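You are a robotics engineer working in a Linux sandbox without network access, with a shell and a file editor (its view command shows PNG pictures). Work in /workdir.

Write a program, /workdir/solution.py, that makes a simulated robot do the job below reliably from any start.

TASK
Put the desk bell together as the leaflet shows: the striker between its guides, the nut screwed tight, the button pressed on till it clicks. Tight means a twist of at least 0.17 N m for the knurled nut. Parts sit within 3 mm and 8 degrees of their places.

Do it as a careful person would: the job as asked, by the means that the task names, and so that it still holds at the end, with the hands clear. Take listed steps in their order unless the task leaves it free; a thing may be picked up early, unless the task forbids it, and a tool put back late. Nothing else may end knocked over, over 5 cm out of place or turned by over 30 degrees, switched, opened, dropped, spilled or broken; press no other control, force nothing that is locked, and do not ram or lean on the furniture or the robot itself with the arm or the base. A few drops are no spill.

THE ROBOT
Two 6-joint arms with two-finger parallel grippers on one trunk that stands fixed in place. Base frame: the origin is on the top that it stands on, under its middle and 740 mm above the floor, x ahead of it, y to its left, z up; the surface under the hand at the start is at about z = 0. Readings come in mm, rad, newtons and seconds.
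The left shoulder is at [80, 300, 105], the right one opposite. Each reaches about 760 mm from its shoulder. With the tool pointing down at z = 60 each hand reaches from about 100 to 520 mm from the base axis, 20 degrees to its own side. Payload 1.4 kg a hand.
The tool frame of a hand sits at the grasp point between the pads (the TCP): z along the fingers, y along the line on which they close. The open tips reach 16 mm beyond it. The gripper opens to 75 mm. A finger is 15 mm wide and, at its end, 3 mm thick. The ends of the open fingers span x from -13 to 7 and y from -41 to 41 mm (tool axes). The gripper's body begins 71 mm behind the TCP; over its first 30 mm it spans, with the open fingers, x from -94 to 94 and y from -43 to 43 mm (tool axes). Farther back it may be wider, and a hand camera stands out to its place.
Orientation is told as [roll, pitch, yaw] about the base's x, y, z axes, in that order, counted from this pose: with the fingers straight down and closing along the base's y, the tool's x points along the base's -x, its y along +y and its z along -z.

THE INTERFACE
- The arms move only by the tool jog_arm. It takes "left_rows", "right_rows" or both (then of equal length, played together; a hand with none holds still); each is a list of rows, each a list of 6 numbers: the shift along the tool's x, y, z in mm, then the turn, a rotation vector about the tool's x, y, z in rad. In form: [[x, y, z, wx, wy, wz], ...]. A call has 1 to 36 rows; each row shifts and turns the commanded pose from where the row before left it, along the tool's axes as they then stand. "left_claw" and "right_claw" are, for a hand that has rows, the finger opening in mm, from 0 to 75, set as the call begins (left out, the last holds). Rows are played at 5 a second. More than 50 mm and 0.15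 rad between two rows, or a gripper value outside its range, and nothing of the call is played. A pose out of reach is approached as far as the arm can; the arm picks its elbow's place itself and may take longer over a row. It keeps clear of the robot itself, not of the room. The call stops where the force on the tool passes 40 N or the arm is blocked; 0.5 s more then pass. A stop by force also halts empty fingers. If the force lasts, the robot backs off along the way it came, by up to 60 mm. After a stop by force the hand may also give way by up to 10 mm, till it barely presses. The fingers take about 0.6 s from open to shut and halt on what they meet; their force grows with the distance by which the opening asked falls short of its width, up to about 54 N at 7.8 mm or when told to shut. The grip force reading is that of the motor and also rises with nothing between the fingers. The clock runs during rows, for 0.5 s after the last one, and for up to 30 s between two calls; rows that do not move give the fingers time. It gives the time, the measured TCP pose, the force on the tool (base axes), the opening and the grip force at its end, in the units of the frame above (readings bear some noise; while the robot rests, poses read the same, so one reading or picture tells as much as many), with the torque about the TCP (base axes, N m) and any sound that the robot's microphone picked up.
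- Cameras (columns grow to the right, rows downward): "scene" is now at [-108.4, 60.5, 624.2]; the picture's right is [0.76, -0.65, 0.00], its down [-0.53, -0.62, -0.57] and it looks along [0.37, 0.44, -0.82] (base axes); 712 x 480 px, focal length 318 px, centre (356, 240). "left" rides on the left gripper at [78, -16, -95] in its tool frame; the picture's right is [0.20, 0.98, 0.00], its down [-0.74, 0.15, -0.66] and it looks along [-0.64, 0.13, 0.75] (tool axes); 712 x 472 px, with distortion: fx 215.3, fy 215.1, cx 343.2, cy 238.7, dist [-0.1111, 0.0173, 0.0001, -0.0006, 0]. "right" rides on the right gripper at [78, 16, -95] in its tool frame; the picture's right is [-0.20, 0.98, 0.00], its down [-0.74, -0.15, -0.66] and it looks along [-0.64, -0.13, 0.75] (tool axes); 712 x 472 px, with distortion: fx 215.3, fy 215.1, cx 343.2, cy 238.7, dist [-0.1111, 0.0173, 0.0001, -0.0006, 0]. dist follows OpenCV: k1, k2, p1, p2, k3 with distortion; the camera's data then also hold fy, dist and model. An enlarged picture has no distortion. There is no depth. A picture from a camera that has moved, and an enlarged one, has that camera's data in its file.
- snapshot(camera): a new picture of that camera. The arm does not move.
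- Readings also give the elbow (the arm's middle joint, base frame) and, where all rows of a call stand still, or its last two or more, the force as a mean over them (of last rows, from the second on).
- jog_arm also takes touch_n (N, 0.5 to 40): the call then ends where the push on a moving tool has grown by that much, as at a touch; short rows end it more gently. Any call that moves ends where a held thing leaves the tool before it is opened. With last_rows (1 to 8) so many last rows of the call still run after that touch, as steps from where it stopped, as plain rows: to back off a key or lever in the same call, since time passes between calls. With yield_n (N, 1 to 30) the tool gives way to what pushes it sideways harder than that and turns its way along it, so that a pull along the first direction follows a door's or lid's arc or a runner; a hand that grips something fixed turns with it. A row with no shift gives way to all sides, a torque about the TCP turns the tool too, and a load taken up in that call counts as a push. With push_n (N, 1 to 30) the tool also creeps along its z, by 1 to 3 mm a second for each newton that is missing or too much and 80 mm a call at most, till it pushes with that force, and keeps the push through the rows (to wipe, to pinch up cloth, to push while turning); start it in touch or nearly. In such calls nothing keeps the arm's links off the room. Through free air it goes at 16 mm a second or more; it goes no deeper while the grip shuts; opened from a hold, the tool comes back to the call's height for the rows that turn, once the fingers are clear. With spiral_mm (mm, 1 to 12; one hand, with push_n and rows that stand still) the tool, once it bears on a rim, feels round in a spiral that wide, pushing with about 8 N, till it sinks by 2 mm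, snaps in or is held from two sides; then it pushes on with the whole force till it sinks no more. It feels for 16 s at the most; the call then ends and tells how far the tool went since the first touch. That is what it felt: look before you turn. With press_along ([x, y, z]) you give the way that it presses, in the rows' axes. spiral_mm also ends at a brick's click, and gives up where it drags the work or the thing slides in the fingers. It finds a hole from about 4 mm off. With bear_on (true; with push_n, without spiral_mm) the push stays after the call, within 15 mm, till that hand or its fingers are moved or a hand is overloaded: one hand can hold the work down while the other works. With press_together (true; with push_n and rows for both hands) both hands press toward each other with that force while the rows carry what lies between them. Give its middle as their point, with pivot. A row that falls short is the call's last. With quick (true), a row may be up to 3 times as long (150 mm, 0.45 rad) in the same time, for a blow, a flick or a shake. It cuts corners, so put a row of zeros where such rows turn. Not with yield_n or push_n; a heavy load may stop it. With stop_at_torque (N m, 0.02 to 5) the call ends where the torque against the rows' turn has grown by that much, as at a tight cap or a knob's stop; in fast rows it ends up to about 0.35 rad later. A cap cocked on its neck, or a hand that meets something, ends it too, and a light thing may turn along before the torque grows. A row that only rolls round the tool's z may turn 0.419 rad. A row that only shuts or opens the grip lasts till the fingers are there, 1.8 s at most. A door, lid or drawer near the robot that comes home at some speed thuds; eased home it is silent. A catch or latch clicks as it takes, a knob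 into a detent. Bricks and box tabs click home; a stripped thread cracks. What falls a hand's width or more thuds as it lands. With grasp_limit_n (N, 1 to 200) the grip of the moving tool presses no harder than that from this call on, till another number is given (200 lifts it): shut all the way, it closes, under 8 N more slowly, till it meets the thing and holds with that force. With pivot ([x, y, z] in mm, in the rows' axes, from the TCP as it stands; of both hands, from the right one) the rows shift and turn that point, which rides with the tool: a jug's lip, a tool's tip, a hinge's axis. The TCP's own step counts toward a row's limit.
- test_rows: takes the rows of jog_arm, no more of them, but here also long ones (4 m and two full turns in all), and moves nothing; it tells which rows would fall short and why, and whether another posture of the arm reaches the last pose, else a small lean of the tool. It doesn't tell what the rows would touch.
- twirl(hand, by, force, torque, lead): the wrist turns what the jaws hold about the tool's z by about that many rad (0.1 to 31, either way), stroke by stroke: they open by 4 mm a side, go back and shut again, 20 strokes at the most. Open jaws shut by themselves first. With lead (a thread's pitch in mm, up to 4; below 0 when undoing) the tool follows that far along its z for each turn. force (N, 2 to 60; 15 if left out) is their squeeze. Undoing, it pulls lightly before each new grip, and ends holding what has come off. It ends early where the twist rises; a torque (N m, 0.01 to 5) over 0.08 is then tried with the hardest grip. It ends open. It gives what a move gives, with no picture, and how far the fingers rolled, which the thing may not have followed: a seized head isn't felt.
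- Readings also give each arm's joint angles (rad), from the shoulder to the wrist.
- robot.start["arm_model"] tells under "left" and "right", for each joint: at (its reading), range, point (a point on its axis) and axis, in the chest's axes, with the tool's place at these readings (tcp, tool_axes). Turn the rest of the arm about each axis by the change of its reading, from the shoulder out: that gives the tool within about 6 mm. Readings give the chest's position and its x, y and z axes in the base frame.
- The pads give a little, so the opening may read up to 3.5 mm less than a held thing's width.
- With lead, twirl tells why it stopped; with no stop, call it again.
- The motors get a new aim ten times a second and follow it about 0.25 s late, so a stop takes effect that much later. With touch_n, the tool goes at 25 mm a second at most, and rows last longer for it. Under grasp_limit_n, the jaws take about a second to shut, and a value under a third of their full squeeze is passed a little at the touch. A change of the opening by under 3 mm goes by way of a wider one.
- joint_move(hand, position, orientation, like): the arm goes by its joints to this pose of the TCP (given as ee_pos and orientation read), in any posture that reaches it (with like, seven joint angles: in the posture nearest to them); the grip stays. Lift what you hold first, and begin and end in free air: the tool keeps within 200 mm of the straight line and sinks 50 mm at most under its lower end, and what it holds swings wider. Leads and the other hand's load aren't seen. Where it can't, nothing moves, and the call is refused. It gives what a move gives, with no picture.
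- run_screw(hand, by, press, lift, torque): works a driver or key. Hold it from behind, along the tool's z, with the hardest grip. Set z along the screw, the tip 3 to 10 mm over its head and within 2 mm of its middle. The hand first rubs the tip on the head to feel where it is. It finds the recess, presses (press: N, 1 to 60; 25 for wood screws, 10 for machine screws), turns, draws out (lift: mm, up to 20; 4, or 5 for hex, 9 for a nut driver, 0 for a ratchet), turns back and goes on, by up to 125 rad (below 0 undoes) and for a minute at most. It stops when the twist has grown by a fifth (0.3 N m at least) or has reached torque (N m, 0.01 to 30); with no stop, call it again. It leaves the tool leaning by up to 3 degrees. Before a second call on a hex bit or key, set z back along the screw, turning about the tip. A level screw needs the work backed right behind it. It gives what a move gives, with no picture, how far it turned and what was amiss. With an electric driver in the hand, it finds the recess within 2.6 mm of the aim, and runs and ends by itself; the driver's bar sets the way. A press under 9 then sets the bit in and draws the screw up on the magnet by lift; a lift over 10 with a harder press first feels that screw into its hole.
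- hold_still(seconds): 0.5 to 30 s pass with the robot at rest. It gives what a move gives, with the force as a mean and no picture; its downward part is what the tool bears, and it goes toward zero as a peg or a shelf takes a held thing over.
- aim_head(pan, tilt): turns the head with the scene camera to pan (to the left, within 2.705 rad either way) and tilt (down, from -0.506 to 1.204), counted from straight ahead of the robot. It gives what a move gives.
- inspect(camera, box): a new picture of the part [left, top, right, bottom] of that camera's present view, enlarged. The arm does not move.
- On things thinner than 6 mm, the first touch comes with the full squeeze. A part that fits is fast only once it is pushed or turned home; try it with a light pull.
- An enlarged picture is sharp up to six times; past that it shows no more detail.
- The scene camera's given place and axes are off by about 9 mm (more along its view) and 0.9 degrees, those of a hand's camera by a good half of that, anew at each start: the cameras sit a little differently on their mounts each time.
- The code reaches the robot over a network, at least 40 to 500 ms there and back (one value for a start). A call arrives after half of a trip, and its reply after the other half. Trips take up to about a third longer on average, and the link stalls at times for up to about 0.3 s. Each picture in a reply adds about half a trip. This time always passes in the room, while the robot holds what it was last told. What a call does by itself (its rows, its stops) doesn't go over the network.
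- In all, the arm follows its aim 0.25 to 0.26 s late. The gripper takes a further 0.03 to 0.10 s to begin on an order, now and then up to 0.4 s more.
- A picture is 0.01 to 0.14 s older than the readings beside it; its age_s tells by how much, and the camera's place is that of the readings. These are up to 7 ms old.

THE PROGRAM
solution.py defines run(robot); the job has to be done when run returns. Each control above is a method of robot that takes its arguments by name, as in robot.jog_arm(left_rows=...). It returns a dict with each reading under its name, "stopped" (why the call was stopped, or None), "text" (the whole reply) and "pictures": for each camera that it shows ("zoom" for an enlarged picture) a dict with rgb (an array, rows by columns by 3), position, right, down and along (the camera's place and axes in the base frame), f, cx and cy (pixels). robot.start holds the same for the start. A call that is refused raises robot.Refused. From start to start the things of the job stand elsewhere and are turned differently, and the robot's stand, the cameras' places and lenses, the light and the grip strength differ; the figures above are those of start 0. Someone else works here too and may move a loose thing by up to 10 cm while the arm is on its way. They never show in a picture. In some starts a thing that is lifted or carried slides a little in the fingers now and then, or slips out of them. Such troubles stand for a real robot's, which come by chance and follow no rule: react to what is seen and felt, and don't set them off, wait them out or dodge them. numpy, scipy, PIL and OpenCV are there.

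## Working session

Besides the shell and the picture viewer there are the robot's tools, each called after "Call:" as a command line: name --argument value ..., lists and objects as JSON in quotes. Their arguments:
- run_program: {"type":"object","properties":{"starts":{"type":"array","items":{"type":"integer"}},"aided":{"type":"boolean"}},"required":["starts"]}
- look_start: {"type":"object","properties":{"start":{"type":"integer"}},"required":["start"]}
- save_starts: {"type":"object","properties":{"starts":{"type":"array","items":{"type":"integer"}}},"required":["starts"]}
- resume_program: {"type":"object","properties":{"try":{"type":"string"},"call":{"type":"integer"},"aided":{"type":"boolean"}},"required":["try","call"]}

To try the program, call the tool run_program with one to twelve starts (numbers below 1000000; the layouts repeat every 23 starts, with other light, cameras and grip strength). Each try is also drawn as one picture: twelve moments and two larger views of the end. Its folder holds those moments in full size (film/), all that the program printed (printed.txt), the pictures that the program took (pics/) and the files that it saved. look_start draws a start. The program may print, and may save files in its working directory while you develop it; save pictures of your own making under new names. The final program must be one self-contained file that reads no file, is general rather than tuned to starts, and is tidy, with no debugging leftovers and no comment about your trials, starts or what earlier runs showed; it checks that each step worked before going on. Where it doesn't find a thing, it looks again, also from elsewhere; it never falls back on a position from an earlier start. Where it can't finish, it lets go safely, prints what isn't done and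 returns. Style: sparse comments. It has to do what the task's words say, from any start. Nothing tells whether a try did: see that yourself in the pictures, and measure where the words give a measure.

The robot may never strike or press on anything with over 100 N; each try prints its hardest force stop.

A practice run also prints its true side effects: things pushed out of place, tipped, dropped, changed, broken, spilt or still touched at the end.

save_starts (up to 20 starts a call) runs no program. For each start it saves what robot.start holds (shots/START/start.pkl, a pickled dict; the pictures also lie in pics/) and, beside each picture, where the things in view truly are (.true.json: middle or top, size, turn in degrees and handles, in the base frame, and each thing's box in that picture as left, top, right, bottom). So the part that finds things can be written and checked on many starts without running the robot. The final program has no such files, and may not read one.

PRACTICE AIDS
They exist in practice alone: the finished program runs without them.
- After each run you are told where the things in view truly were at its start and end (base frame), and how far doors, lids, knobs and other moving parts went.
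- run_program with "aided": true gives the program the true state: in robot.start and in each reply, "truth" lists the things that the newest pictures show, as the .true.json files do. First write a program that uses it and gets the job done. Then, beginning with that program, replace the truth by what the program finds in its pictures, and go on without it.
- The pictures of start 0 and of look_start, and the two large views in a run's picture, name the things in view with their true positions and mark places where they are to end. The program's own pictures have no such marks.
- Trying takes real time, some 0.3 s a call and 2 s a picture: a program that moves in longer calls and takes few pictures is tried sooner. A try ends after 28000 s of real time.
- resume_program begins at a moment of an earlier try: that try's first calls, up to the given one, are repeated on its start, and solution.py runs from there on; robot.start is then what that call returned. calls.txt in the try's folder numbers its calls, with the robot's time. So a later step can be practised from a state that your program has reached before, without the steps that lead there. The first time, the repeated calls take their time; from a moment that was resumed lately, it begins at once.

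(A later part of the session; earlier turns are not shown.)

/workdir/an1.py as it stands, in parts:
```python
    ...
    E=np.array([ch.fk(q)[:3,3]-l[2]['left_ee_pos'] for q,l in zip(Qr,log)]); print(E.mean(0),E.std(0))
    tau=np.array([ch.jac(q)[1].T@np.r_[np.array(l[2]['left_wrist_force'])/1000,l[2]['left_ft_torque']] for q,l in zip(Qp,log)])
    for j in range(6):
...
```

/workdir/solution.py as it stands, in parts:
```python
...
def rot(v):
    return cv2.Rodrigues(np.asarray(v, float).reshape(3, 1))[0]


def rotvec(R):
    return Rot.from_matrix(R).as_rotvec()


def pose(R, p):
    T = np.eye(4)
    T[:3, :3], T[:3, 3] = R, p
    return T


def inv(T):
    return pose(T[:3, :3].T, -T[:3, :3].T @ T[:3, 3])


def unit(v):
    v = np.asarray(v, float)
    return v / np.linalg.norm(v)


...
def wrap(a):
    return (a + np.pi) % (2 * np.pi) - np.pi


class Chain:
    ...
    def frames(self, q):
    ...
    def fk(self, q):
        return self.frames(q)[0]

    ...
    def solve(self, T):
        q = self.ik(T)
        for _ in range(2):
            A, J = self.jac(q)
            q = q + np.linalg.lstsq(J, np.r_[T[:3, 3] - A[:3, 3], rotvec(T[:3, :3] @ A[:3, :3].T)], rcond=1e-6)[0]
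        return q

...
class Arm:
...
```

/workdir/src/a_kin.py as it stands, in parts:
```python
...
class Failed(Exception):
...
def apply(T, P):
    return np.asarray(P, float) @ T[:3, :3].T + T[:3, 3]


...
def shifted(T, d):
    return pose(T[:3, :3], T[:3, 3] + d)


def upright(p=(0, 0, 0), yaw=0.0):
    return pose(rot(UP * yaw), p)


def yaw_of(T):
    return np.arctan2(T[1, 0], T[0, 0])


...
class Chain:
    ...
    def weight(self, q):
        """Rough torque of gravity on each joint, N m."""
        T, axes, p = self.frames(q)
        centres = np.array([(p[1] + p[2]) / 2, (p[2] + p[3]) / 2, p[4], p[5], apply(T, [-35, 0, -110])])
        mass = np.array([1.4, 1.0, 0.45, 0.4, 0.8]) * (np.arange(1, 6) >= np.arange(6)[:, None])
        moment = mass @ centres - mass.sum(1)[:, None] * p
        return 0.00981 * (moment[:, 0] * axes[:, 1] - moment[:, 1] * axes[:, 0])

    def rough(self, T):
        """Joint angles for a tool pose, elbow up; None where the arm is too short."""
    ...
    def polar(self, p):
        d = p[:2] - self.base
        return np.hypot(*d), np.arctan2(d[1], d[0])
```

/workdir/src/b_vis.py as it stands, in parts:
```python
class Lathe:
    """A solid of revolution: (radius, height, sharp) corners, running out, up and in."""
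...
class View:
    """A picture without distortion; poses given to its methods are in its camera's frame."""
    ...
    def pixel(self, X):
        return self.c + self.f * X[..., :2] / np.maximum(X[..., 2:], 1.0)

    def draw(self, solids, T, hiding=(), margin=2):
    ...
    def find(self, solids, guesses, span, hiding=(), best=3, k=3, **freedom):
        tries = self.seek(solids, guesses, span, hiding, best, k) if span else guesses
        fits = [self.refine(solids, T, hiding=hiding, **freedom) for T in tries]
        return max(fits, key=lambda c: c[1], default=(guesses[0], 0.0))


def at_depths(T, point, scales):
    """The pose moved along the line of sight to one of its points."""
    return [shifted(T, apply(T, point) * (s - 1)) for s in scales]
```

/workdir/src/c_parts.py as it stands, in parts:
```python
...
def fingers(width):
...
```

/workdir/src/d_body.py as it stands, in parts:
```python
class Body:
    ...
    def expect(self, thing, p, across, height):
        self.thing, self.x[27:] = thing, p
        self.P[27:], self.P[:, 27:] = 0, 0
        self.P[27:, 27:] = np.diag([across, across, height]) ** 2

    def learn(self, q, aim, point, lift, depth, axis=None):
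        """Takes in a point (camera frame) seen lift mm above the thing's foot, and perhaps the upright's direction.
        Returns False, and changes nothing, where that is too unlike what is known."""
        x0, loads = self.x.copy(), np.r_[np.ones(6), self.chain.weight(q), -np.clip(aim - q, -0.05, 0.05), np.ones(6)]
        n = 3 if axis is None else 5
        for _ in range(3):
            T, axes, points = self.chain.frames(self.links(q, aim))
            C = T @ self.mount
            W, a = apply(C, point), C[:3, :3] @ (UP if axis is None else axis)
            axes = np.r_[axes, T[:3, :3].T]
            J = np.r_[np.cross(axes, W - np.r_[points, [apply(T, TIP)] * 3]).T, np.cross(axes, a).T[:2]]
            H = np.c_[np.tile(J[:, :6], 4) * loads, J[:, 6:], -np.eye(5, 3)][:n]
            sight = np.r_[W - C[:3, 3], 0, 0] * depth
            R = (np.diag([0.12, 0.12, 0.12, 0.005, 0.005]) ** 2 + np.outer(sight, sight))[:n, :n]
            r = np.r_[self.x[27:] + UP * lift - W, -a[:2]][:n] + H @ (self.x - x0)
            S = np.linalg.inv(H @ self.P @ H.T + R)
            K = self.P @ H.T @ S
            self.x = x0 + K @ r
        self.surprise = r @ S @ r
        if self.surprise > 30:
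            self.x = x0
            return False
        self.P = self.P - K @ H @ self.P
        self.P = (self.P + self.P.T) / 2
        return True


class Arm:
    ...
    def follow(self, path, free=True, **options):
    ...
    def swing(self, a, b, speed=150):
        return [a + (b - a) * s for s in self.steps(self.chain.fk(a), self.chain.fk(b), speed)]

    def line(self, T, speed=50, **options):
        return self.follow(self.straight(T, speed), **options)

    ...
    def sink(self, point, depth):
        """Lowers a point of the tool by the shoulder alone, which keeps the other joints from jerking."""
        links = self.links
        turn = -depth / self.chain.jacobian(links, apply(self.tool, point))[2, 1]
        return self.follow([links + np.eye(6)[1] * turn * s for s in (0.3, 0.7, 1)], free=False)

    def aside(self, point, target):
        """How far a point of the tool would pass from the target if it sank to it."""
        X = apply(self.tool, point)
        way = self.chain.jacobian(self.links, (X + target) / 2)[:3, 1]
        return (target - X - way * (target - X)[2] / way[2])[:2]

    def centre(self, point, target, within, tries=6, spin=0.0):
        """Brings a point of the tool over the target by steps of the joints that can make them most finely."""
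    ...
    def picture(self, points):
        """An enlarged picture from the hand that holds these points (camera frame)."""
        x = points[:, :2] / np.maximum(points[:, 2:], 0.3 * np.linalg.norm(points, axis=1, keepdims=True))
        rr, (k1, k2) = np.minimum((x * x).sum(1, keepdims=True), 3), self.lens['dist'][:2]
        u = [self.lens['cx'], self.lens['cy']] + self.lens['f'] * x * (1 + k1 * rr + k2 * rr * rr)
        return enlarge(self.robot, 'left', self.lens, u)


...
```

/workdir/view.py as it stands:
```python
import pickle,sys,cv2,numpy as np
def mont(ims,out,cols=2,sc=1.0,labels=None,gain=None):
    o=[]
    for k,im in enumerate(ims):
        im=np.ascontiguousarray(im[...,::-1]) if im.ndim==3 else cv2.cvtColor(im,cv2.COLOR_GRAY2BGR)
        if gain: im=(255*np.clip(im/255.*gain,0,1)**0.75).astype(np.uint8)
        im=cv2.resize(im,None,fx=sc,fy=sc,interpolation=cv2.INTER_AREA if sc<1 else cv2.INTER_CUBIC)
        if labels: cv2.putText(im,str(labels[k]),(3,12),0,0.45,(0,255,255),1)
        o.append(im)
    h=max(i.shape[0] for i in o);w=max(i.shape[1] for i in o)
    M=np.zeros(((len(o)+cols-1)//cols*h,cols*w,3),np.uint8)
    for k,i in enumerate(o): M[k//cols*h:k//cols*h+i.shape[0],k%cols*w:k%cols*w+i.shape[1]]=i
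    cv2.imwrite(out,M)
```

```bash
cd /workdir/src && cat > e_plan.py <<'E'


PAD = np.array([(6.4, 15.8), (-5.5, 15.6), (-29.4, -15), (6.7, -15)])
HULL = np.array([(x, y, z) for x in (-94, -60, -25, 10) for y in (-45, 0, 45) for z in (-71, -101, -140)]
                + [(x, y, z) for x in (45, 72, 98) for y in (-38, 6) for z in (-74, -120)], float)
TILTS = (0, 0.12, 0.25, 0.38, 0.5, 0.62, 0.72, -0.15, -0.3)


def in_hand(tilt, tips):
    """The pose, in the tool's frame, of an upright thing with the lowest fingertip that high on it.
    Its x points to the camera's side, to which the hand leans by tilt."""
    up, out = np.array([-np.sin(tilt), 0, -np.cos(tilt)]), np.array([np.cos(tilt), 0, -np.sin(tilt)])
    h, o = PAD @ up[::2], PAD @ out[::2]
    h, low = h - h.min() - 3, h.min()
    cuts = [o[i] + (o[i - 1] - o[i]) * h[i] / (h[i] - h[i - 1]) for i in range(4) if h[i] * h[i - 1] < 0]
    return pose(np.c_[out, np.cross(up, out), up], out * np.mean(cuts) + up * (low - tips))


class Grip:
    """A way to hold a part: its pose in the tool's frame, its width there, and whether it can go on the bell so."""

    def __init__(self, part, tilt, turn=0.0, hammer=False):
        self.part, self.tilt, self.width = part, tilt, 2 * (5.67 if hammer else part.radius)
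        self.pose = in_hand(tilt, 7.2 if hammer else part.tips) @ upright(yaw=turn) @ upright(-HAMMER * hammer)
        self.on_table = part.tips == 0 and not hammer
        self.cost = 3 * abs(tilt) + 0.5 * abs(np.sin(turn)) + 0.3 * hammer
        self.fits = -18 * np.cos(turn) - 36 * max(tilt, 0) > 13.2 if hammer else True


def grips(part):
    if part is not STRIKER:
        return [Grip(part, t) for t in TILTS]
    return ([Grip(part, t, a) for t in TILTS for a in (0, -0.2, 0.2, -0.4, 0.4) if t < 0.4 or abs(a) < 0.3]
            + [Grip(part, t, PI + a, True) for t in TILTS for a in np.arange(-10, 10) * 0.31])


def to_segment(P, a, b):
    s = np.clip((P - a) @ (b - a) / ((b - a) @ (b - a)), 0, 1)
    return np.linalg.norm(P - a - np.outer(s, b - a), axis=1)


class Room:
    """What stands where, and the ways for the hand between it."""

    def __init__(self, arm):
        self.arm, self.chain = arm, arm.chain
        self.places, self.leaflet = {}, None

    def to_leaflet(self, P):
        if self.leaflet is None:
            return np.full(len(P), 1e3)
        x, y, z = apply(inv(self.leaflet), P).T
        return np.max([abs(x) - 210, -y * 0.82 + z * 0.57 - 79, y - 97, z - 265], 0)

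    def gap(self, links, opening, skip=(), load=None):
        """The least room, in mm, round the hand and what it carries."""
        T, _, joints = self.chain.frames(links)
        tips = [(x, s * (opening / 2 + y), z) for s in (-1, 1) for x, y, z in
                ((6, 2, 16), (-6, 2, 16), (7, 6, -5), (-22, 6, -5), (7, 14, -30), (-20, 14, -30), (-42, 8, -30), (7, 18, -52), (-58, 10, -52))]
        hull = apply(T, HULL)
        P = np.r_[hull, apply(T, tips if load is None else np.r_[tips, load])]
        base = np.r_[self.chain.base, 0]
        gaps = [hull[:, 2] - 8, self.to_leaflet(P) - 15, self.to_leaflet(joints[2:]) - 60,
                to_segment(np.r_[P, joints[3:]], np.zeros(3), np.array([-165.0, 0, 600])) - 55,
                to_segment(P, base, base + 100 * UP) - 48, to_segment(P, joints[1], joints[2]) - 36]
        for part, W in self.places.items():
            if part not in skip:
                d = np.linalg.norm(P[:, :2] - W[:2, 3], axis=1)
                for radius, top in {FOOT: ((42, 13), (29, 45), (12, 78)), STRIKER: ((24, 15),)}.get(part, ((part.radius, part.height),)):
                    gaps.append(np.maximum(d - radius, P[:, 2] - W[2, 3] - top) - 5)
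        return min(g.min() for g in gaps)

    def stances(self, W, grip, rise, turning, side=0.0):
        """Tool poses for a grip on a thing at W from which it can rise that far, as (cost, pose), the best first."""
        found, back = [], inv(grip.pose)
        for a in np.arange(-16, 16) * PI / 16 if turning else [0]:
            T = W @ upright(yaw=a) @ back
            links = self.chain.rough(T)
            slack = self.arm.slack(links)
            if slack > 0:
                slack = min(slack, self.arm.slack(self.chain.rough(shifted(T, rise * UP))))
            if slack > 0:
                found.append((0.4 * abs(abs(links[5]) - side) + 8 * max(0.12 - slack, 0) + 1.5 * max(0.75 - links[2], 0), T))
        return sorted(found, key=lambda c: c[0])

    def stance(self, W, grip, rise, turning, side=0.0, skip=()):
        best = None
        for cost, T in self.stances(W, grip, rise, turning, side):
            if best and cost > best[0]:
                break
            gap = min(self.gap(self.chain.rough(shifted(T, z * UP)), min(75, grip.width + 16), skip) for z in (0, rise))
            cost += 0.05 * max(20 - gap, 0)
            if gap > 0 and (not best or cost < best[0]):
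                best = cost, T
        return best

    def raised(self, T, rise):
        """True joint angles for the pose lifted, leaning outward as far as the arm needs."""
        az, tip = self.chain.polar(T[:3, 3])[1], apply(T, TIP)
        for lean in np.arange(0, 1.0, 0.08):
            R = rot(np.array([np.sin(az), -np.cos(az), 0]) * lean) @ T[:3, :3]
            links = self.chain.rough(pose(R, tip + rise * UP - R @ TIP))
            if self.arm.slack(links) > -0.02:
                return links

    def way(self, B, opening, load=None):
        """Stations from here to the tool pose B: up, across and down."""
        A, a, b = self.arm.tool, self.arm.links, self.chain.solve(B)
        low = [apply(T, [TIP] if load is None else np.r_[[TIP], load])[:, 2].min() for T in (A, B)]
        ends = min(self.gap(q, opening, load=load) for q in (a, b))
        best = None
        for height, inward in itertools.product((80, 110, 150, 200), (0, 1)):
            high = [self.raised(T, height - z) if z < height - 3 else q for T, z, q in zip((A, B), low, (a, b))]
            if any(q is None for q in high):
                continue
            if inward:
                drawn = [np.r_[q[0], -0.3, 1.75, 1.4, PI / 2, q[5]] for q in high]
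                high = [high[0]] + drawn + [high[1]]
            across = np.concatenate([np.linspace(p, q, 2 + int(abs(q - p).max() / 0.07)) for p, q in zip(high, high[1:])])
            dip = min(apply(self.chain.fk(q), [TIP] if load is None else np.r_[[TIP], load])[:, 2].min() for q in across)
            gap = min(min(self.gap(q, opening, load=load) for q in across), dip - 66)
            if not best or gap > best[0]:
                best = gap, [a] + high + [b]
            if gap >= np.clip(ends, 0, 6):
                break
        if not best or best[0] < min(ends, 0) - 8:
            raise Failed('no clear way for the arm')
        return best[1]

    def travel(self, B, opening=None, load=None):
        stations, path = self.way(B, max(opening or 0, self.arm.width), load), []
        for a, b in zip(stations, stations[1:]):
            if abs(b - a).max() > 0.003:
                path += self.arm.swing(a, b)
        options = {} if opening is None else {'left_claw': float(opening)}
        return self.arm.follow(path or [stations[-1]], **options)
E
cat > g_job.py <<'E'


def corners(part, margin):
    x1 = 24 if part is STRIKER else part.radius
    z0 = 30 if part is PLUNGER else 0
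    ring = np.array([(np.cos(a), np.sin(a)) for a in np.arange(8) * PI / 4]) * (x1 + margin)
    return np.r_[np.c_[ring, np.full(8, z0)], np.c_[ring * (0.5 if part is FOOT else 1), np.full(8, part.height + margin / 2)]]


class Job:
    def __init__(self, robot):
        self.robot, self.arm = robot, Arm(robot)
        self.body, self.chain, self.room = self.arm.body, self.arm.chain, Room(self.arm)
        self.places, self.built = self.room.places, []
        self.held, self.hold = None, None
        self.yaws = np.arange(360) * PI / 180
        self.votes = np.zeros(360)

    def in_the_way(self):
        tool = inv(self.body.mount)
        return [(fingers(self.arm.width), tool)] + ([(self.held.solids, tool @ self.hold)] if self.held else [])

    def bell(self):
        return [(part.solids, upright(UP * part.seat)) for part in self.built]

    def gauge_fingers(self):
        T = inv(self.body.mount)
        view = View(self.arm.picture(apply(T, [(x, y, z) for x, z in ((0, 28), (15, -40), (-35, -15)) for y in (-60, 60)])))
        solids = fingers(self.arm.width)
        T, share = view.find(solids, at_depths(T, TIP, np.arange(0.9, 1.1, 0.015)), 12, lean=0.006, spin=0.006, reaches=(10, 6, 4, 3, 2, 2))
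        self.note('fingers', view, [(solids, T)], share, (inv(T) @ inv(self.body.seat))[:3, 3])
        if share > 0.45:
            self.body.seat = inv(T)
        return share > 0.45

    def frame(self, part, doubt):
        back = inv(self.arm.camera)
        points = apply(back @ self.places[part], corners(part, doubt + 4))
        if self.held:
            points = np.r_[points, apply(inv(self.body.mount) @ self.hold, corners(self.held, 4))]
        return View(self.arm.picture(points))

    def sight(self, part, doubt=3.0, view=None, first=False):
        """Looks for a part within doubt mm of where it should be, and corrects its place and the arm's model."""
        view, arm, body = view or self.frame(part, doubt), self.arm, self.body
        W, hiding = self.places[part], self.in_the_way()
        T = inv(arm.camera) @ W
        spread = 0.01 + 0.6 * doubt / np.linalg.norm(T[:3, 3]) + 0.08 * first
        scales = 1 + 0.022 * np.arange(-round(spread / 0.022), round(spread / 0.022) + 1)
        turns = (0,) if part is not STRIKER or doubt < 5 else (-0.2, -0.1, 0, 0.1, 0.2)
        guesses = [G for a in turns for G in at_depths(T @ upright(yaw=a), part.middle, scales)]
        solids = self.stack() if part is FOOT else part.solids
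        lean = 0.1 if first else 0.02 if part in (FOOT, PLUNGER) else 0.004
        T, share = view.find(solids, guesses, doubt, hiding, lean=lean, spin=0.1 if part is STRIKER else 1e-3,
                             reaches=(12, 8, 5, 3, 2, 2) if first else (6, 4, 3, 2, 2))
        point = POST_TOP * UP if part is FOOT else part.middle * UP
        seen = apply(T, point)
        ok = share > 0.35
        if ok:
            facts = arm.q, arm.aim, seen, point[2], 0.003 if part is FOOT else 0.008, T[:3, 2] if part is FOOT else None
            ok = body.thing is part and body.learn(*facts)
            if not ok:
                body.expect(part, np.r_[apply(arm.camera, seen)[:2], part.rest], 50, 0.2)
                ok = body.learn(*facts)
        if ok:
            self.places[part] = upright(body.x[27:], yaw_of(arm.camera @ T) if part is STRIKER else yaw_of(W))
            if part is FOOT and not self.built:
                self.vote(view, T)
        else:
            body.thing = None
        self.note(part.name, view, [(solids + ([GUIDES] if part is FOOT else []), T @ upright(yaw=yaw_of(self.places[part]) - yaw_of(arm.camera @ T)), hiding)], share, ok,
                  self.places[part][:3, 3], np.degrees(yaw_of(self.places[part])), 'moved', (self.places[part] - W)[:3, 3], 'sur', getattr(body, 'surprise', 0),
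                  'scale', np.linalg.norm(apply(inv(arm.camera), self.places[part][:3, 3] + point)) / np.linalg.norm(seen))
        return ok

    def stack(self):
        solids = list(FOOT.solids)
        for part in self.built:
            for solid in part.solids:
                solids.append(Lathe(np.c_[solid.r, solid.z, solid.sharp], solid.at + UP * part.seat, 0.7))
        return solids

    def vote(self, view, T):
        """Adds this picture's evidence for the guides' direction."""
        T = T @ upright(yaw=-yaw_of(self.arm.camera @ T))
        maps, votes = np.array(view.maps(1)), []
        for a in self.yaws:
            G = T @ upright(yaw=a)
            u = view.pixel(apply(G, GUIDES.P))
            d = view.pixel(apply(G, GUIDES.P + 0.1 * GUIDES.D)) - u
            way = np.round(np.arctan2(-d[:, 0], d[:, 1]) * 12 / PI).astype(int) % 12
            x, y = np.clip(np.round(u), 0, view.size - 1).astype(int).T
            votes.append(maps[way, y, x].mean())
        self.votes += np.array(votes) - np.median(votes)
        k = self.votes.argmax()
        a, b, c = self.votes[[k - 1, k, (k + 1) % 360]]
        self.places[FOOT] = upright(self.places[FOOT][:3, 3], self.yaws[k] + 0.5 * (a - c) / (a - 2 * b + c) * PI / 180)
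        far = abs(wrap(self.yaws - self.yaws[k])) > 0.15
        self.note('vote', None, None, np.argmax(votes), np.max(votes) - np.median(votes), 'sum', k, b, self.votes[far].max())

    def eye_on(self, part, height, yaw, lean=0.0):
        """A tool pose with the fingertips that high, from which the camera sees the part well."""
        p = self.places[part][:3, 3]
        az = self.chain.polar(p)[1]
        R = (upright(yaw=az + PI + yaw) @ inv(in_hand(lean, 0)))[:3, :3]
        T = pose(R, np.r_[p[:2], height] - R @ TIP - 0.3 * (height - 50) * unit(R[:, 0] * [1, 1, 0]))
        return self.room.raised(T, 0)

    def calibrate(self):
        first, gauged = True, False
        for height, yaw, lean in ((125, 0, 0.2), (95, 0.9, 0), (90, 1.7, 0), (100, 1.3, 0.4), (90, 0, -0.15), (95, -1.0, 0.35), (88, -1.6, 0)):
            links = self.eye_on(FOOT, height, yaw, lean)
            if links is None or self.room.gap(links, 75) < 5:
                continue
            self.room.travel(self.chain.fk(links), 75)
            gauged = gauged or self.gauge_fingers()
            if self.sight(FOOT, 35 if first else 10, first=first):
                first = False
        self.note('body', None, None, self.body.x[:27] * 1000)

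    def at_bell(self, part, height):
        return shifted(self.places[FOOT], height * UP)

    def choose(self, part):
        best = None
        for grip in sorted(grips(part), key=lambda g: g.cost):
            if best and grip.cost > best[0]:
                break
            if not grip.fits:
                continue
            free = part is not STRIKER
            take = self.room.stance(self.places[part], grip, 28, free, skip=[part])
            put = take and self.bell_stance(grip)
            if put and (not best or grip.cost + take[0] + put[0] < best[0]):
                best = grip.cost + take[0] + put[0], grip, take[1]
        return best

    def bell_stance(self, grip):
        part = grip.part
        return self.room.stance(self.at_bell(part, part.seat), grip, self.meeting(part) + 12 - part.entry - part.seat, part is not STRIKER, 1.4, [FOOT, part])

    def meeting(self, part):
        return PLUNGER.seat + PLUNGER.height if part is BUTTON else POST_TOP

    def look_in_hand(self, view=None, doubt=2.5):
        part, tool = self.held, inv(self.body.mount)
        view = view or View(self.arm.picture(apply(tool @ self.hold, corners(part, doubt + 4))))
        hiding = self.in_the_way()[:1]
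        T, share = view.find(part.solids, at_depths(tool @ self.hold, part.middle, (0.98, 1, 1.02)), doubt, hiding, lean=0.02, spin=0.05 if part is STRIKER else 1e-3)
        hold = self.body.mount @ T
        D = inv(self.hold) @ hold
        self.note('held ' + part.name, view, [(part.solids, T, hiding)], share, 'd', apply(D, part.middle) - part.middle, np.degrees(rotvec(D[:3, :3])), 'y', apply(hold, part.middle * UP)[1],
                  'scale', np.linalg.norm(apply(tool @ self.hold, part.middle)) / np.linalg.norm(apply(T, part.middle)))
        if share > 0.35:
            was, now = apply(tool @ self.hold, part.middle), apply(T, part.middle)
            T = at_depths(T, part.middle, [1 + 0.7 * (np.linalg.norm(was) / np.linalg.norm(now) - 1)])[0]
            self.hold = self.body.mount @ T
        return share > 0.35

    def pick(self, part):
        arm = self.arm
        _, grip, T = self.choose(part)
        opening = min(75, grip.width + 18)
        self.note('grip', None, None, part.name, grip.tilt, grip.width, self.chain.rough(T))
        relative = inv(self.places[part]) @ T
        self.room.travel(self.chain.fk(self.room.raised(T, 55)), opening)
        if not self.sight(part, 20):
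            raise Failed('lost ' + part.name)
        for rise in (part.height - part.tips + 10, 0):
            T = self.places[part] @ relative
            arm.line(shifted(T, UP * (rise or 2.5)))
            self.sight(part)
        grasp = grip.pose[:3, 3]
        for _ in range(3):
            miss = self.places[part][:3, 3] - apply(arm.tool, grasp)
            self.note('miss', None, None, miss)
            if np.linalg.norm(miss[:2]) > 1.0:
                arm.centre(grasp, self.places[part][:3, 3], 0.9, 3)
                miss = self.places[part][:3, 3] - apply(arm.tool, grasp)
            if miss[2] > -1.0:
                break
            arm.sink(grasp, -miss[2] + 1.0 * grip.on_table)
        self.sight(part)
        self.hold = inv(arm.tool) @ self.places[part]
        self.note('before', None, None, (inv(grip.pose) @ self.hold)[:3, 3], np.degrees(rotvec((inv(grip.pose) @ self.hold)[:3, :3])))
        width = arm.grip(0, 6, grasp_limit_n=part.squeeze)
        self.hold = inv(arm.tool) @ self.places[part]
        self.hold[1, 3] -= apply(self.hold, HAMMER * (grip.width < 2 * part.radius))[1]
        self.note('shut', None, None, width, arm.reply['left_gripper_force'])
        self.held, self.grip, self.body.thing = part, grip, None
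        del self.places[part]
        self.look_in_hand()
        arm.line(shifted(arm.tool, 26 * UP), 40)
        self.look_in_hand()

    def load(self):
        return apply(self.hold, np.r_[corners(self.held, 0), [np.zeros(3)]])

    def put_on(self, part):
        arm = self.arm
        entry = UP * part.entry
        W = self.bell_stance(self.grip)[1] @ self.grip.pose
        turn = yaw_of(W) - yaw_of(self.places[FOOT])

        def over(height):
            return self.at_bell(part, height) @ upright(yaw=turn) @ inv(self.hold)

        meet = self.meeting(part) - part.entry
        self.room.travel(over(max(meet, POST_TOP) + 11), load=self.load())
        view = self.frame(FOOT, 8)
        self.look_in_hand(view)
        self.sight(FOOT, 8, view)
        arm.line(over(meet + 5), 25)
        for _ in range(3):
            view = self.frame(FOOT, 2)
            self.look_in_hand(view)
            self.sight(FOOT, 2, view)
            point, target = apply(self.hold, entry), apply(self.places[FOOT], self.meeting(part) * UP)
            miss = arm.aside(point, target)
            self.note('aside', None, None, miss, 'gap', (apply(arm.tool, point) - target)[2], 'lean', np.degrees((arm.tool @ self.hold)[:2, 2]))
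            if np.linalg.norm(miss) < 0.55:
                break
            arm.centre(point, target, 0.4, spin=15 * (part is STRIKER))
            self.note('centred', None, None, arm.aside(point, target))
        deep = min(6, meet - part.seat + 1)
        arm.sink(point, (apply(arm.tool, point) - target)[2] + deep)
        view = self.frame(FOOT, 2)
        self.look_in_hand(view)
        self.sight(FOOT, 2, view)
        self.note('entered', None, None, apply(arm.tool @ self.hold, entry) - apply(self.places[FOOT], self.meeting(part) * UP), arm.reply['left_wrist_force'])
        if part is NUT:
            return
        if part is STRIKER:
            arm.line(over(part.seat + 10), 30, free=False)
            view = self.frame(FOOT, 2)
            self.look_in_hand(view)
            self.sight(FOOT, 2, view)
            self.note('yaw', None, None, np.degrees(wrap(yaw_of(arm.tool @ self.hold) - yaw_of(self.places[FOOT]))), apply(inv(self.places[FOOT]) @ arm.tool @ self.hold, [[0, 0, 0], HAMMER]))
        arm.line(over(part.seat - 0.5), 30, free=False)
        view = self.frame(FOOT, 2)
        self.look_in_hand(view)
        self.sight(FOOT, 2, view)
        self.note('seated', None, None, (inv(self.places[FOOT]) @ arm.tool @ self.hold)[:3, 3], part.seat, arm.reply['left_wrist_force'])
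        self.let_go()
        self.built.append(part)
        arm.line(shifted(arm.tool, UP * max(10, self.meeting(part) + 8 - apply(arm.tool, TIP)[2])), 50)
        self.sight(FOOT, 3)

    def let_go(self):
        self.arm.grip(self.grip.width + 10, 2)
        self.held = None
E
cat > z_dev.py <<'E'


import pickle, time
np.set_printoptions(precision=2, suppress=True, linewidth=200)
COUNT = [0]
def _note(self, tag, view, items, *facts):
    if view is not None:
        COUNT[0] += 1
        im = (255 * np.clip(view.rgb / 255. * 1.3, 0, 1) ** 0.7).astype(np.uint8)
        for it in items:
            P, u, n = view.draw(it[0], it[1], it[2] if len(it) > 2 else ())
            for x in u: im[int(round(x[1])), int(round(x[0]))] = (0, 255, 0)
        cv2.imwrite('o%03d_%s.jpg' % (COUNT[0], tag.replace(' ', '_')), im[..., ::-1], [cv2.IMWRITE_JPEG_QUALITY, 88])
        tag = '[%d] %s' % (COUNT[0], tag)
    print('%6.1f' % self.arm.reply['time'], tag, *[('%.3f' % f if isinstance(f, float) else str(f).replace('\n', '')) for f in facts])
Job.note = _note
NAMES = {'bell foot': FOOT, 'bell striker': STRIKER, 'bell spacer': SPACER, 'fibre washer': WASHER, 'bell gong': GONG, 'knurled nut': NUT, 'bell plunger': PLUNGER, 'bell button': BUTTON}
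def from_truth(job, truth):
    for t in truth:
        if t['name'] in NAMES:
            part = NAMES[t['name']]
            W = upright(np.r_[t['centre'][:2], part.rest], np.radians(t['yaw']))
            job.places[part] = W @ upright([-7.5, 0, 0]) if part is STRIKER else W
        if t['name'] == 'bell leaflet':
            job.room.leaflet = upright(np.r_[t['centre'][:2], 0], np.radians(t['yaw']))
E
cat > t1.py <<'E'
def run(robot):
    job = Job(robot)
    from_truth(job, robot.start['truth'])
    print({p.name: W[:3, 3] for p, W in job.places.items()})
    job.calibrate()
    for part in ORDER[:5]:
        job.pick(part)
        job.put_on(part)
E
cat > ../mk.sh <<'E'
cd /workdir/src; cat [a-h]_*.py z_dev.py $1 > ../solution.py; python -c "import ast;ast.parse(open('../solution.py').read())"
E
cd .. && sh mk.sh t1.py && cat > tmp/t.py <<'E'
import pickle,json,time
exec(open('/workdir/solution.py').read())
class R: pass
r=R(); r.start=pickle.load(open('/workdir/shots/0/start.pkl','rb'))
tr=[t for c in ('scene','left') for t in json.load(open(f'/workdir/shots/0/pics/000_{c}.true.json'))['things']]
job=Job(r); from_truth(job,tr)
print(job.room.to_leaflet(np.array([[376,316,0],[563,111,100],[563-70,111+70,0],[563+70,111-70,250],[563+70,111-70,0],[563-70,111+70,250.]])))
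print(job.chain.weight(job.chain.q0))
for p in ORDER:
    t=time.time(); c=job.choose(p); print(p.name,c and (c[0],c[1].tilt,c[1].width,job.chain.rough(c[2]),job.chain.rough(job.bell_stance(c[1])[1])),time.time()-t)
E
python tmp/t.py
```

```text
[148.29 -22.     2.18   1.99   1.99 144.68]
[ 0.    9.09  5.4   0.11  0.01 -0.  ]
striker (np.float64(1.7369268155343178), 0, 11.34, array([-0.56,  0.08,  2.16,  0.9 ,  1.57,  1.92]), array([ 0.09,  0.35,  1.77,  1.02,  1.57, -1.07])) 0.05780982971191406
spacer (np.float64(0.028550828865729024), 0, 16.64, array([-0.36,  0.66,  1.32,  1.16,  1.57, -0.04]), array([-0.19,  0.23,  1.89,  1.02,  1.57,  1.43])) 0.011254310607910156
washer (np.float64(0.7909101148004527), 0.25, 22, array([-0.35,  0.82,  1.05,  1.03,  1.55, -0.08]), array([-0.05,  0.19,  1.89,  1.02,  1.33, -1.37])) 0.02580857276916504
gong (np.float64(0.03156642117395868), 0, 58, array([ 0.7 , -0.07,  2.34,  0.87,  1.57,  0.05]), array([-0.19,  0.24,  1.93,  0.97,  1.57,  1.43])) 0.011190176010131836
nut (np.float64(0.03198347655430533), 0, 25.0, array([-0.45,  0.05,  2.21,  0.88,  1.57,  0.05]), array([-0.19,  0.21,  1.85,  1.09,  1.57,  1.43])) 0.012140750885009766
plunger (np.float64(1.894026449887635), 0.62, 9.0, array([-0.43,  0.82,  0.99,  0.71,  1.59,  0.03]), array([-0.26,  0.09,  1.96,  0.96,  0.96, -1.34])) 0.019289016723632812
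button (np.float64(0.794691875538586), 0, 16, array([-0.19, -0.51,  2.63,  1.02,  1.57,  0.5 ]), array([-0.19,  0.19,  1.78,  1.17,  1.57,  1.43])) 0.1032097339630127
```

Call:
run_program --starts '[0]' --aided true

```text
start 0: the program ran to its end; ended at 232 s after 168 calls; force stops 0; side effects: bell nut is still touched; picture: runs/012_start0/film.png
truly, at the start (base frame, mm): bell foot middle [376.0, 316.0, 28.0], turned -31.0 degrees; bell striker middle [333.0, 417.0, 8.0], turned 178.0 degrees; bell spacer middle [422.0, 439.0, 11.0], turned 176.0 degrees; fibre washer middle [515.0, 464.0, 16.0], turned -131.0 degrees; bell gong middle [199.0, 180.0, 14.0], turned 120.0 degrees; bell plunger middle [581.0, 539.0, 36.0], turned -131.0 degrees; knurled nut middle [257.0, 392.0, 5.0], turned -163.0 degrees; bell button middle [155.0, 297.0, 6.0], turned 129.0 degrees; bell leaflet middle [563.0, 111.0, 133.0], turned -135.0 degrees; bell parts board middle [548.0, 502.0, 13.0], turned -131.0 degrees
truly, at the end (base frame, mm): bell foot middle [373.0, 317.0, 28.0], turned -31.0 degrees; bell striker middle [379.0, 313.0, 21.0], turned -28.0 degrees; bell spacer middle [365.0, 340.0, 21.0], turned -1.0 degrees; fibre washer middle [373.0, 316.0, 19.0], turned 106.0 degrees; bell gong middle [383.0, 318.0, 40.0], turned -86.0 degrees; bell plunger middle [580.0, 540.0, 36.0], turned -131.0 degrees; knurled nut middle [377.0, 328.0, 60.0], turned -86.0 degrees; bell button middle [155.0, 297.0, 6.0], turned 129.0 degrees; bell parts board middle [547.0, 502.0, 13.0], turned -131.0 degrees; bell leaflet middle [563.0, 111.0, 133.0], turned -135.0 degrees
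] foot 0.251 False [379.63 323.78  -0.3 ] -31.573 moved [0. 0. 0.] sur 14.090 scale 1.021
 189.2 aside [-0.13  0.32] gap 5.007 lean [1.16 0.5 ]
 191.1 [80] held gong 0.691 d [0.18 0.17 0.92] [-0.43  0.39 -0.  ] y -0.858 scale 1.008
 191.1 [81] foot 0.242 False [379.63 323.78  -0.3 ] -31.573 moved [0. 0. 0.] sur 14.090 scale 1.025
 191.1 entered [ 0.85 -0.85  3.15] [-4.3, -1.8, 7.5]
 194.2 [82] held gong 0.472 d [-1.55 -1.26  2.05] [ 0.43 -0.68  0.  ] y -0.428 scale 1.003
 194.2 [83] foot 0.266 False [379.63 323.78  -0.3 ] -31.573 moved [0. 0. 0.] sur 14.090 scale 1.036
 194.2 seated [ 1.44 -3.53 26.54] 16.400 [-1.1, -0.4, 9.1]
 197.9 [84] foot 0.228 False [379.63 323.78  -0.3 ] -31.573 moved [0. 0. 0.] sur 14.090 scale 0.970
 197.9 grip nut 0 25.000 [-0.45  0.05  2.21  0.88  1.57  0.05]
 206.3 [85] nut 0.826 True [253.09 389.37  -0.03] -163.000 moved [-3.91 -2.63 -0.03] sur 0.816 scale 0.993
 208.1 [86] nut 0.830 True [252.96 389.82  -0.06] -163.000 moved [-0.13  0.45 -0.03] sur 3.245 scale 0.992
 209.6 [87] nut 0.831 True [252.97 389.43  -0.1 ] -163.000 moved [ 0.   -0.39 -0.04] sur 5.320 scale 0.993
 209.6 miss [-0.51  0.21 -2.88]
 211.1 miss [0.77 0.83 1.06]
 211.1 [88] nut 0.812 True [253.24 389.52  -0.11] -163.000 moved [ 0.27  0.09 -0.01] sur 2.881 scale 0.996
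 211.1 before [-1.5  -0.29  1.13] [ -0.1    0.78 -11.13]
 214.4 shut 24.100 16.500
 214.4 [89] held nut 0.809 d [-0.73  0.56 -0.47] [-0.46  0.29  0.  ] y -0.697 scale 0.995
 216.2 [90] held nut 0.819 d [-0.31 -0.15 -0.51] [-0.03  0.07  0.  ] y -0.654 scale 0.995
 221.3 [91] held nut 0.835 d [-0.11 -0.01 -0.03] [ 0.25 -0.27 -0.  ] y -0.709 scale 0.999
 221.3 [92] foot 0.308 False [379.63 323.78  -0.3 ] -31.573 moved [0. 0. 0.] sur 2.881 scale 1.004
 223.3 [93] held nut 0.797 d [ 0.04 -0.01  0.04] [ 0.05 -0.04 -0.  ] y -0.699 scale 1.000
 223.3 [94] foot 0.221 False [379.63 323.78  -0.3 ] -31.573 moved [0. 0. 0.] sur 2.881 scale 1.025
 223.3 aside [-0.24  0.76] gap 4.423 lean [-0.11  0.26]
 229.2 centred [-0.06  0.26]
 229.2 [95] held nut 0.810 d [-0.03  0.01 -0.04] [ 0.04  0.02 -0.  ] y -0.706 scale 1.000
 229.2 [96] foot 0.226 False [379.63 323.78  -0.3 ] -31.573 moved [0. 0. 0.] sur 2.881 scale 0.999
 229.2 aside [-0.09  0.25] gap 4.620 lean [-0.42  0.13]
 231.7 [97] held nut 0.395 d [-2.22 -0.97 -2.94] [ 0.21 -0.07  0.  ] y -0.189 scale 0.972
 231.7 [98] foot 0.247 False [379.63 323.78  -0.3 ] -31.573 moved [0. 0. 0.] sur 2.881 scale 0.981
 231.7 entered [-0.43 -0.08 -1.81] [-4.2, -0.4, 4.0]
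```

```bash
cd /workdir && head -130 runs/012_start0/printed.txt | cut -c1-230
```

```text
{'foot': array([376., 316.,   0.]), 'striker': array([340.5 , 416.74,   0.  ]), 'spacer': array([422., 439.,   0.]), 'washer': array([515., 464.,  14.]), 'gong': array([199., 180.,   0.]), 'plunger': array([581., 539.,   8.]), 'nu
   1.2 [1] fingers 0.000 [-7.78  1.54 11.08]
   1.2 vote 331 0.34940788 sum 331 0.349 0.096
   1.2 [2] foot 0.750 True [374.87 314.33   0.  ] -29.200 moved [-1.13 -1.67  0.  ] sur 1.214 scale 1.000
   4.9 [3] fingers 0.000 [-7.77  1.54 11.07]
   4.9 vote 330 0.43355724 sum 330 0.757 0.134
   4.9 [4] foot 0.655 True [383.26 313.15   0.03] -29.920 moved [ 8.39 -1.18  0.03] sur 2.208 scale 1.001
   8.1 [5] fingers 0.000 [-7.78  1.54 11.08]
   8.1 vote 329 0.41152343 sum 330 1.065 0.244
   8.1 [6] foot 0.712 True [381.24 313.11   0.06] -30.307 moved [-2.01 -0.04  0.03] sur 22.330 scale 1.002
  10.8 [7] fingers 0.000 [-7.78  1.54 11.08]
  10.8 vote 328 0.47662762 sum 329 1.414 0.278
  10.8 [8] foot 0.715 True [377.4  312.12   0.01] -30.752 moved [-3.85 -0.99 -0.06] sur 26.388 scale 0.997
  15.6 [9] fingers 0.000 [-7.78  1.55 11.08]
  15.6 vote 328 0.3765813 sum 329 1.766 0.338
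  15.6 [10] foot 0.728 True [374.46 315.48   0.02] -30.948 moved [-2.93  3.37  0.02] sur 0.950 scale 1.001
  19.7 [11] fingers 0.000 [-7.78  1.56 11.08]
  19.7 vote 328 0.2795177 sum 329 2.028 0.396
  19.7 [12] foot 0.737 True [375.57 320.43  -0.05] -31.044 moved [ 1.1   4.95 -0.08] sur 2.761 scale 0.999
  22.6 [13] fingers 0.000 [-7.77  1.57 11.08]
  22.6 vote 328 0.34600183 sum 329 2.261 0.471
  22.6 [14] foot 0.690 True [379.91 321.94  -0.01] -31.195 moved [4.34 1.51 0.04] sur 27.171 scale 1.001
  22.6 body [  3.67  -4.    -6.82 -25.25   5.04 -51.63   0.     1.03   1.32   4.6    6.62   0.   505.63 -28.78  46.46 102.32  48.34  25.68   0.93   0.05   0.99   3.22  -2.34   0.85   8.64  -0.66  -0.48]
  22.6 grip striker -0.150 11.340 [-0.66  0.05  2.23  0.83  1.43  1.83]
  35.8 [15] striker 0.546 True [347.04 416.15   0.1 ] 178.284 moved [ 6.55 -0.59  0.1 ] sur 19.411 scale 1.029
  37.7 [16] striker 0.634 True [345.76 415.77   0.18] 177.997 moved [-1.29 -0.38  0.08] sur 12.857 scale 1.022
  39.2 [17] striker 0.655 True [345.11 414.81   0.23] 177.719 moved [-0.65 -0.97  0.05] sur 7.186 scale 1.018
  39.2 miss [ 0.98  0.44 -1.35]
  42.9 miss [-0.61 -0.28 -0.44]
  42.9 [18] striker 0.647 True [345.37 414.72   0.28] 177.850 moved [ 0.26 -0.09  0.04] sur 15.079 scale 1.015
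  42.9 before [-0.86 -0.38  0.49] [-0.11  0.23  0.46]
  46.3 shut 9.900 18.000
  46.3 [19] held striker 0.717 d [-0.6  -1.13  1.96] [-0.61 -0.25 -0.3 ] y -11.723 scale 1.014
  48.0 [20] held striker 0.684 d [-0.47  0.22  1.29] [-0.27 -0.02  0.12] y -11.748 scale 1.011
  59.7 [21] held striker 0.714 d [-0.4   0.19  1.07] [ 0.02 -0.1   0.31] y -11.784 scale 1.009
  59.7 vote 328 0.36561975 sum 329 2.513 0.587
  59.7 [22] foot 0.710 True [375.61 322.65   0.11] -31.352 moved [-4.3   0.71  0.13] sur 6.867 scale 1.004
  61.5 [23] held striker 0.697 d [-0.29  0.15  0.79] [-0.14 -0.06  0.09] y -11.785 scale 1.007
  61.5 vote 328 0.25575918 sum 329 2.663 0.716
  61.5 [24] foot 0.717 True [377.16 322.61   0.2 ] -31.483 moved [ 1.55 -0.03  0.08] sur 21.363 scale 1.005
  61.5 aside [ 0.06 -0.19] gap 1.588 lean [0.56 0.14]
  63.3 [25] held striker 0.639 d [-0.22  0.09  0.64] [-0.3  -0.12 -0.05] y -11.795 scale 1.005
  63.3 vote 328 0.22667012 sum 328 2.875 0.673
  63.3 [26] foot 0.670 True [376.81 322.94   0.16] -31.571 moved [-0.35  0.33 -0.03] sur 12.031 scale 1.000
  63.3 entered [-0.76  0.34 -4.91] [-3.5, -1.0, 0.3]
  65.4 [27] held striker 0.545 d [-0.25 -0.29  0.55] [-0.25  0.23  0.29] y -12.167 scale 1.004
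  65.4 vote 328 0.18166941 sum 328 3.057 0.729
  65.4 [28] foot 0.721 True [376.95 322.9    0.18] -31.576 moved [ 0.14 -0.05  0.02] sur 2.124 scale 1.002
  65.4 yaw 0.704 [[-0.12  0.98 26.39] [17.88  1.2  26.56]]
  67.2 [29] held striker 0.549 d [ 0.13 -0.06 -0.88] [-0.58 -0.18  2.08] y -12.319 scale 0.993
  67.2 vote 299 0.12448319 sum 328 3.174 0.782
  67.2 [30] foot 0.676 True [376.96 322.94   0.18] -31.573 moved [ 0.01  0.04 -0.  ] sur 0.371 scale 0.999
  67.2 seated [-0.14  0.28 15.11] 12.400 [0.0, 0.0, 6.1]
  71.5 [31] foot 0.542 True [376.36 323.01   0.2 ] -31.573 moved [-0.6   0.07  0.02] sur 15.107 scale 1.004
  71.5 grip spacer 0 16.640 [-0.36  0.66  1.32  1.16  1.57 -0.04]
  77.4 [32] spacer 0.810 True [422.14 439.45   0.05] 176.000 moved [0.14 0.45 0.05] sur 3.389 scale 1.012
  79.3 [33] spacer 0.822 True [421.98 439.35   0.08] 176.000 moved [-0.16 -0.11  0.03] sur 1.945 scale 1.009
  80.8 [34] spacer 0.769 True [421.87 439.16   0.1 ] 176.000 moved [-0.11 -0.19  0.02] sur 2.144 scale 1.009
  80.8 miss [-0.47  0.23 -1.58]
  82.3 miss [-0.3   0.98  2.28]
  86.7 [35] spacer 0.780 True [421.98 440.1    0.11] 176.000 moved [0.11 0.94 0.01] sur 9.312 scale 1.006
  86.7 before [ 4.27 -1.32  1.93] [-0.13  0.23 -0.86]
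  90.2 shut 15.600 16.200
  90.2 [36] held spacer 0.755 d [0.34 0.86 0.67] [-0.54  0.32  0.  ] y -0.885 scale 1.006
  91.9 [37] held spacer 0.641 d [0.33 0.02 0.46] [ 0.1  -0.07  0.  ] y -0.843 scale 1.004
  97.9 [38] held spacer 0.695 d [0.04 0.05 0.22] [-0.05 -0.18 -0.  ] y -0.851 scale 1.002
  97.9 [39] foot 0.387 False [376.36 323.01   0.2 ] -31.573 moved [0. 0. 0.] sur 49.702 scale 1.057
  99.7 [40] held spacer 0.668 d [0.2  0.05 0.27] [0.03 0.07 0.  ] y -0.887 scale 1.003
  99.7 [41] foot 0.278 False [376.36 323.01   0.2 ] -31.573 moved [0. 0. 0.] sur 49.702 scale 0.979
  99.7 aside [ 0.28 -0.17] gap 5.658 lean [-0.23 -0.08]
 101.4 [42] held spacer 0.649 d [0.18 0.   0.2 ] [ 0.1  -0.93  0.  ] y -0.863 scale 1.002
 101.4 [43] foot 0.284 False [376.36 323.01   0.2 ] -31.573 moved [0. 0. 0.] sur 49.702 scale 0.970
 101.4 entered [0.42 0.78 0.34] [-4.1, -0.8, 5.5]
 104.1 [44] held spacer 0.353 d [ 0.09 -1.96  2.3 ] [ 0.56 -0.13 -0.  ] y 1.093 scale 1.013
 104.1 [45] foot 0.277 False [376.36 323.01   0.2 ] -31.573 moved [0. 0. 0.] sur 49.702 scale 1.027
 104.1 seated [-12.17   1.9   15.7 ] 16.400 [-0.6, 1.8, 2.4]
 107.3 [46] foot 0.260 False [376.36 323.01   0.2 ] -31.573 moved [0. 0. 0.] sur 49.702 scale 0.973
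 107.3 grip washer 0.250 22 [-0.35  0.82  1.05  1.03  1.55 -0.08]
 112.9 [47] washer 0.651 True [514.93 464.5   13.95] -131.000 moved [-0.07  0.5  -0.05] sur 3.537 scale 0.989
 114.6 [48] washer 0.694 True [515.51 464.07  13.94] -131.000 moved [ 0.59 -0.43 -0.01] sur 2.849 scale 0.996
 116.2 [49] washer 0.698 True [515.72 464.13  13.93] -131.000 moved [ 0.21  0.07 -0.01] sur 2.118 scale 0.996
 116.2 miss [-2.3  -0.95 -7.26]
 121.4 miss [-0.7  -0.55 -0.94]
 121.4 [50] washer 0.663 True [516.11 464.09  13.91] -131.000 moved [ 0.39 -0.04 -0.01] sur 1.400 scale 0.994
 121.4 before [ 0.77  0.68 -1.53] [ 0.09 -0.27 26.97]
 124.7 shut 20.700 11.200
 124.7 [51] held washer 0.638 d [-0.22  1.08 -0.76] [ 0.47  0.2  -0.  ] y -0.863 scale 0.993
 126.5 [52] held washer 0.632 d [-0.58  0.17 -0.51] [0.03 0.05 0.  ] y -0.827 scale 0.994
 133.7 [53] held washer 0.623 d [-1.37  0.44 -1.17] [ 0.07  0.06 -0.  ] y -0.666 scale 0.986
 133.7 [54] foot 0.515 True [379.28 324.21  -0.19] -31.573 moved [ 2.92  1.2  -0.39] sur 10.779 scale 0.995
 135.5 [55] held washer 0.632 d [-0.77  0.28 -0.68] [0.04 0.01 0.  ] y -0.705 scale 0.992
 135.5 [56] foot 0.477 True [379.79 324.1   -0.24] -31.573 moved [ 0.52 -0.11 -0.05] sur 12.452 scale 0.998
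 135.5 aside [ 1.51 -0.56] gap 3.572 lean [ 0.32 -0.13]
 137.1 centred [0.23 0.17]
 137.1 [57] held washer 0.612 d [-0.51  0.16 -0.47] [ 0.02 -0.02  0.  ] y -0.698 scale 0.995
 137.1 [58] foot 0.485 True [380.02 323.83  -0.25] -31.573 moved [ 0.23 -0.27 -0.01] sur 5.059 scale 0.997
 137.1 aside [ 0.62 -0.01] gap 3.311 lean [-0.04  0.01]
 138.7 centred [0.12 0.04]
 138.7 [59] held washer 0.652 d [-0.31  0.11 -0.28] [-0.    0.01  0.  ] y -0.708 scale 0.997
 138.7 [60] foot 0.474 True [379.99 323.83  -0.26] -31.573 moved [-0.03 -0.   -0.01] sur 2.725 scale 0.999
 138.7 aside [0.31 0.08] gap 3.228 lean [-0.14  0.04]
 140.5 [61] held washer 0.680 d [ 0.13 -0.01  0.12] [0.09 0.62 0.  ] y -0.790 scale 1.001
 140.5 [62] foot 0.481 True [379.95 323.75  -0.26] -31.573 moved [-0.04 -0.08  0.01] sur 1.784 scale 0.999
 140.5 entered [-0.7  -0.27 -4.92] [-1.6, -0.2, 1.3]
 142.3 [63] held washer 0.590 d [-0.09  0.13  0.21] [0.02 0.12 0.  ] y -0.850 scale 1.000
 142.3 [64] foot 0.517 True [379.5  323.83  -0.31] -31.573 moved [-0.45  0.08 -0.05] sur 8.864 scale 1.000
 142.3 seated [ 0.46  0.1  37.51] 38.400 [3.8, 0.7, 0.3]
 145.3 [65] foot 0.479 True [379.63 323.78  -0.3 ] -31.573 moved [ 0.13 -0.05  0.  ] sur 2.178 scale 0.999
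 145.3 grip gong 0 58 [ 0.7  -0.07  2.34  0.87  1.57  0.05]
 150.5 [66] gong 0.546 True [197.3  182.64   0.13] 120.000 moved [-1.7   2.64  0.13] sur 17.773 scale 1.030
 152.0 [67] gong 0.521 True [195.91 183.63   0.24] 120.000 moved [-1.39  0.99  0.11] sur 15.048 scale 1.026
 153.7 [68] gong 0.557 True [193.65 184.33   0.38] 120.000 moved [-2.26  0.7   0.15] sur 25.928 scale 1.033
 153.7 miss [-1.45  0.47 -2.2 ]
 155.2 miss [-1.46 -0.65  0.87]
 159.9 [69] gong 0.477 True [192.84 184.99   0.5 ] 120.000 moved [-0.8   0.66  0.11] sur 14.090 scale 1.024
 159.9 before [ 1.28 -0.38  1.49] [  0.18   0.51 -28.7 ]
 163.4 shut 57.500 16.000
 163.4 [70] held gong 0.584 d [1.27 1.98 2.32] [-0.81  0.61 -0.  ] y -1.012 scale 1.028
 165.7 [71] held gong 0.661 d [1.41 0.83 1.26] [-0.65  1.96  0.  ] y -0.792 scale 1.017
 173.8 [72] held gong 0.686 d [0.58 0.58 1.  ] [ 0.2  -0.16 -0.  ] y -0.851 scale 1.011
 173.8 [73] foot 0.256 False [379.63 323.78  -0.3 ] -31.573 moved [0. 0. 0.] sur 14.090 scale 1.058
 176.5 [74] held gong 0.686 d [0.52 0.38 0.88] [-0.22  0.38 -0.  ] y -0.815 scale 1.009
 176.5 [75] foot 0.250 False [379.63 323.78  -0.3 ] -31.573 moved [0. 0. 0.] sur 14.090 scale 0.962
 176.5 aside [2.41 0.36] gap 4.141 lean [ 0.69 -0.76]
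 184.4 centred [0.37 0.42]
 184.4 [76] held gong 0.708 d [0.33 0.3  0.66] [ 0.12 -0.24 -0.  ] y -0.823 scale 1.007
 184.4 [77] foot 0.234 False [379.63 323.78  -0.3 ] -31.573 moved [0. 0. 0.] sur 14.090 scale 1.029
 184.4 aside [0.33 0.46] gap 5.103 lean [1.23 0.47]
 189.2 centred [-0.08  0.29]
 189.2 [78] held gong 0.688 d [0.22 0.23 0.44] [ 0.08 -0.11 -0.  ] y -0.845 scale 1.005
```

```bash
cd /workdir && cat > ov.py <<'E'
import sys,glob,cv2,numpy as np
from view import mont
run=glob.glob(f'runs/{sys.argv[1]}*')[0]
ids=[]
for a in sys.argv[2:]:
    if '-' in a: x,y=a.split('-'); ids+=list(range(int(x),int(y)+1))
    else: ids.append(int(a))
fs=[glob.glob(f'{run}/o{i:03d}_*.jpg')[0] for i in ids]
n=len(fs); cols=1 if n==1 else 2 if n<=4 else 3 if n<=9 else 4
mont([cv2.imread(f)[...,::-1] for f in fs],'tmp/ov.png',cols,{1:1.5,2:1,3:0.8,4:0.62}[cols],[f.split('/')[-1] for f in fs])
E
python ov.py 012 1 2 20 24 29 31 39 43 45
```

```text
(no output)
```

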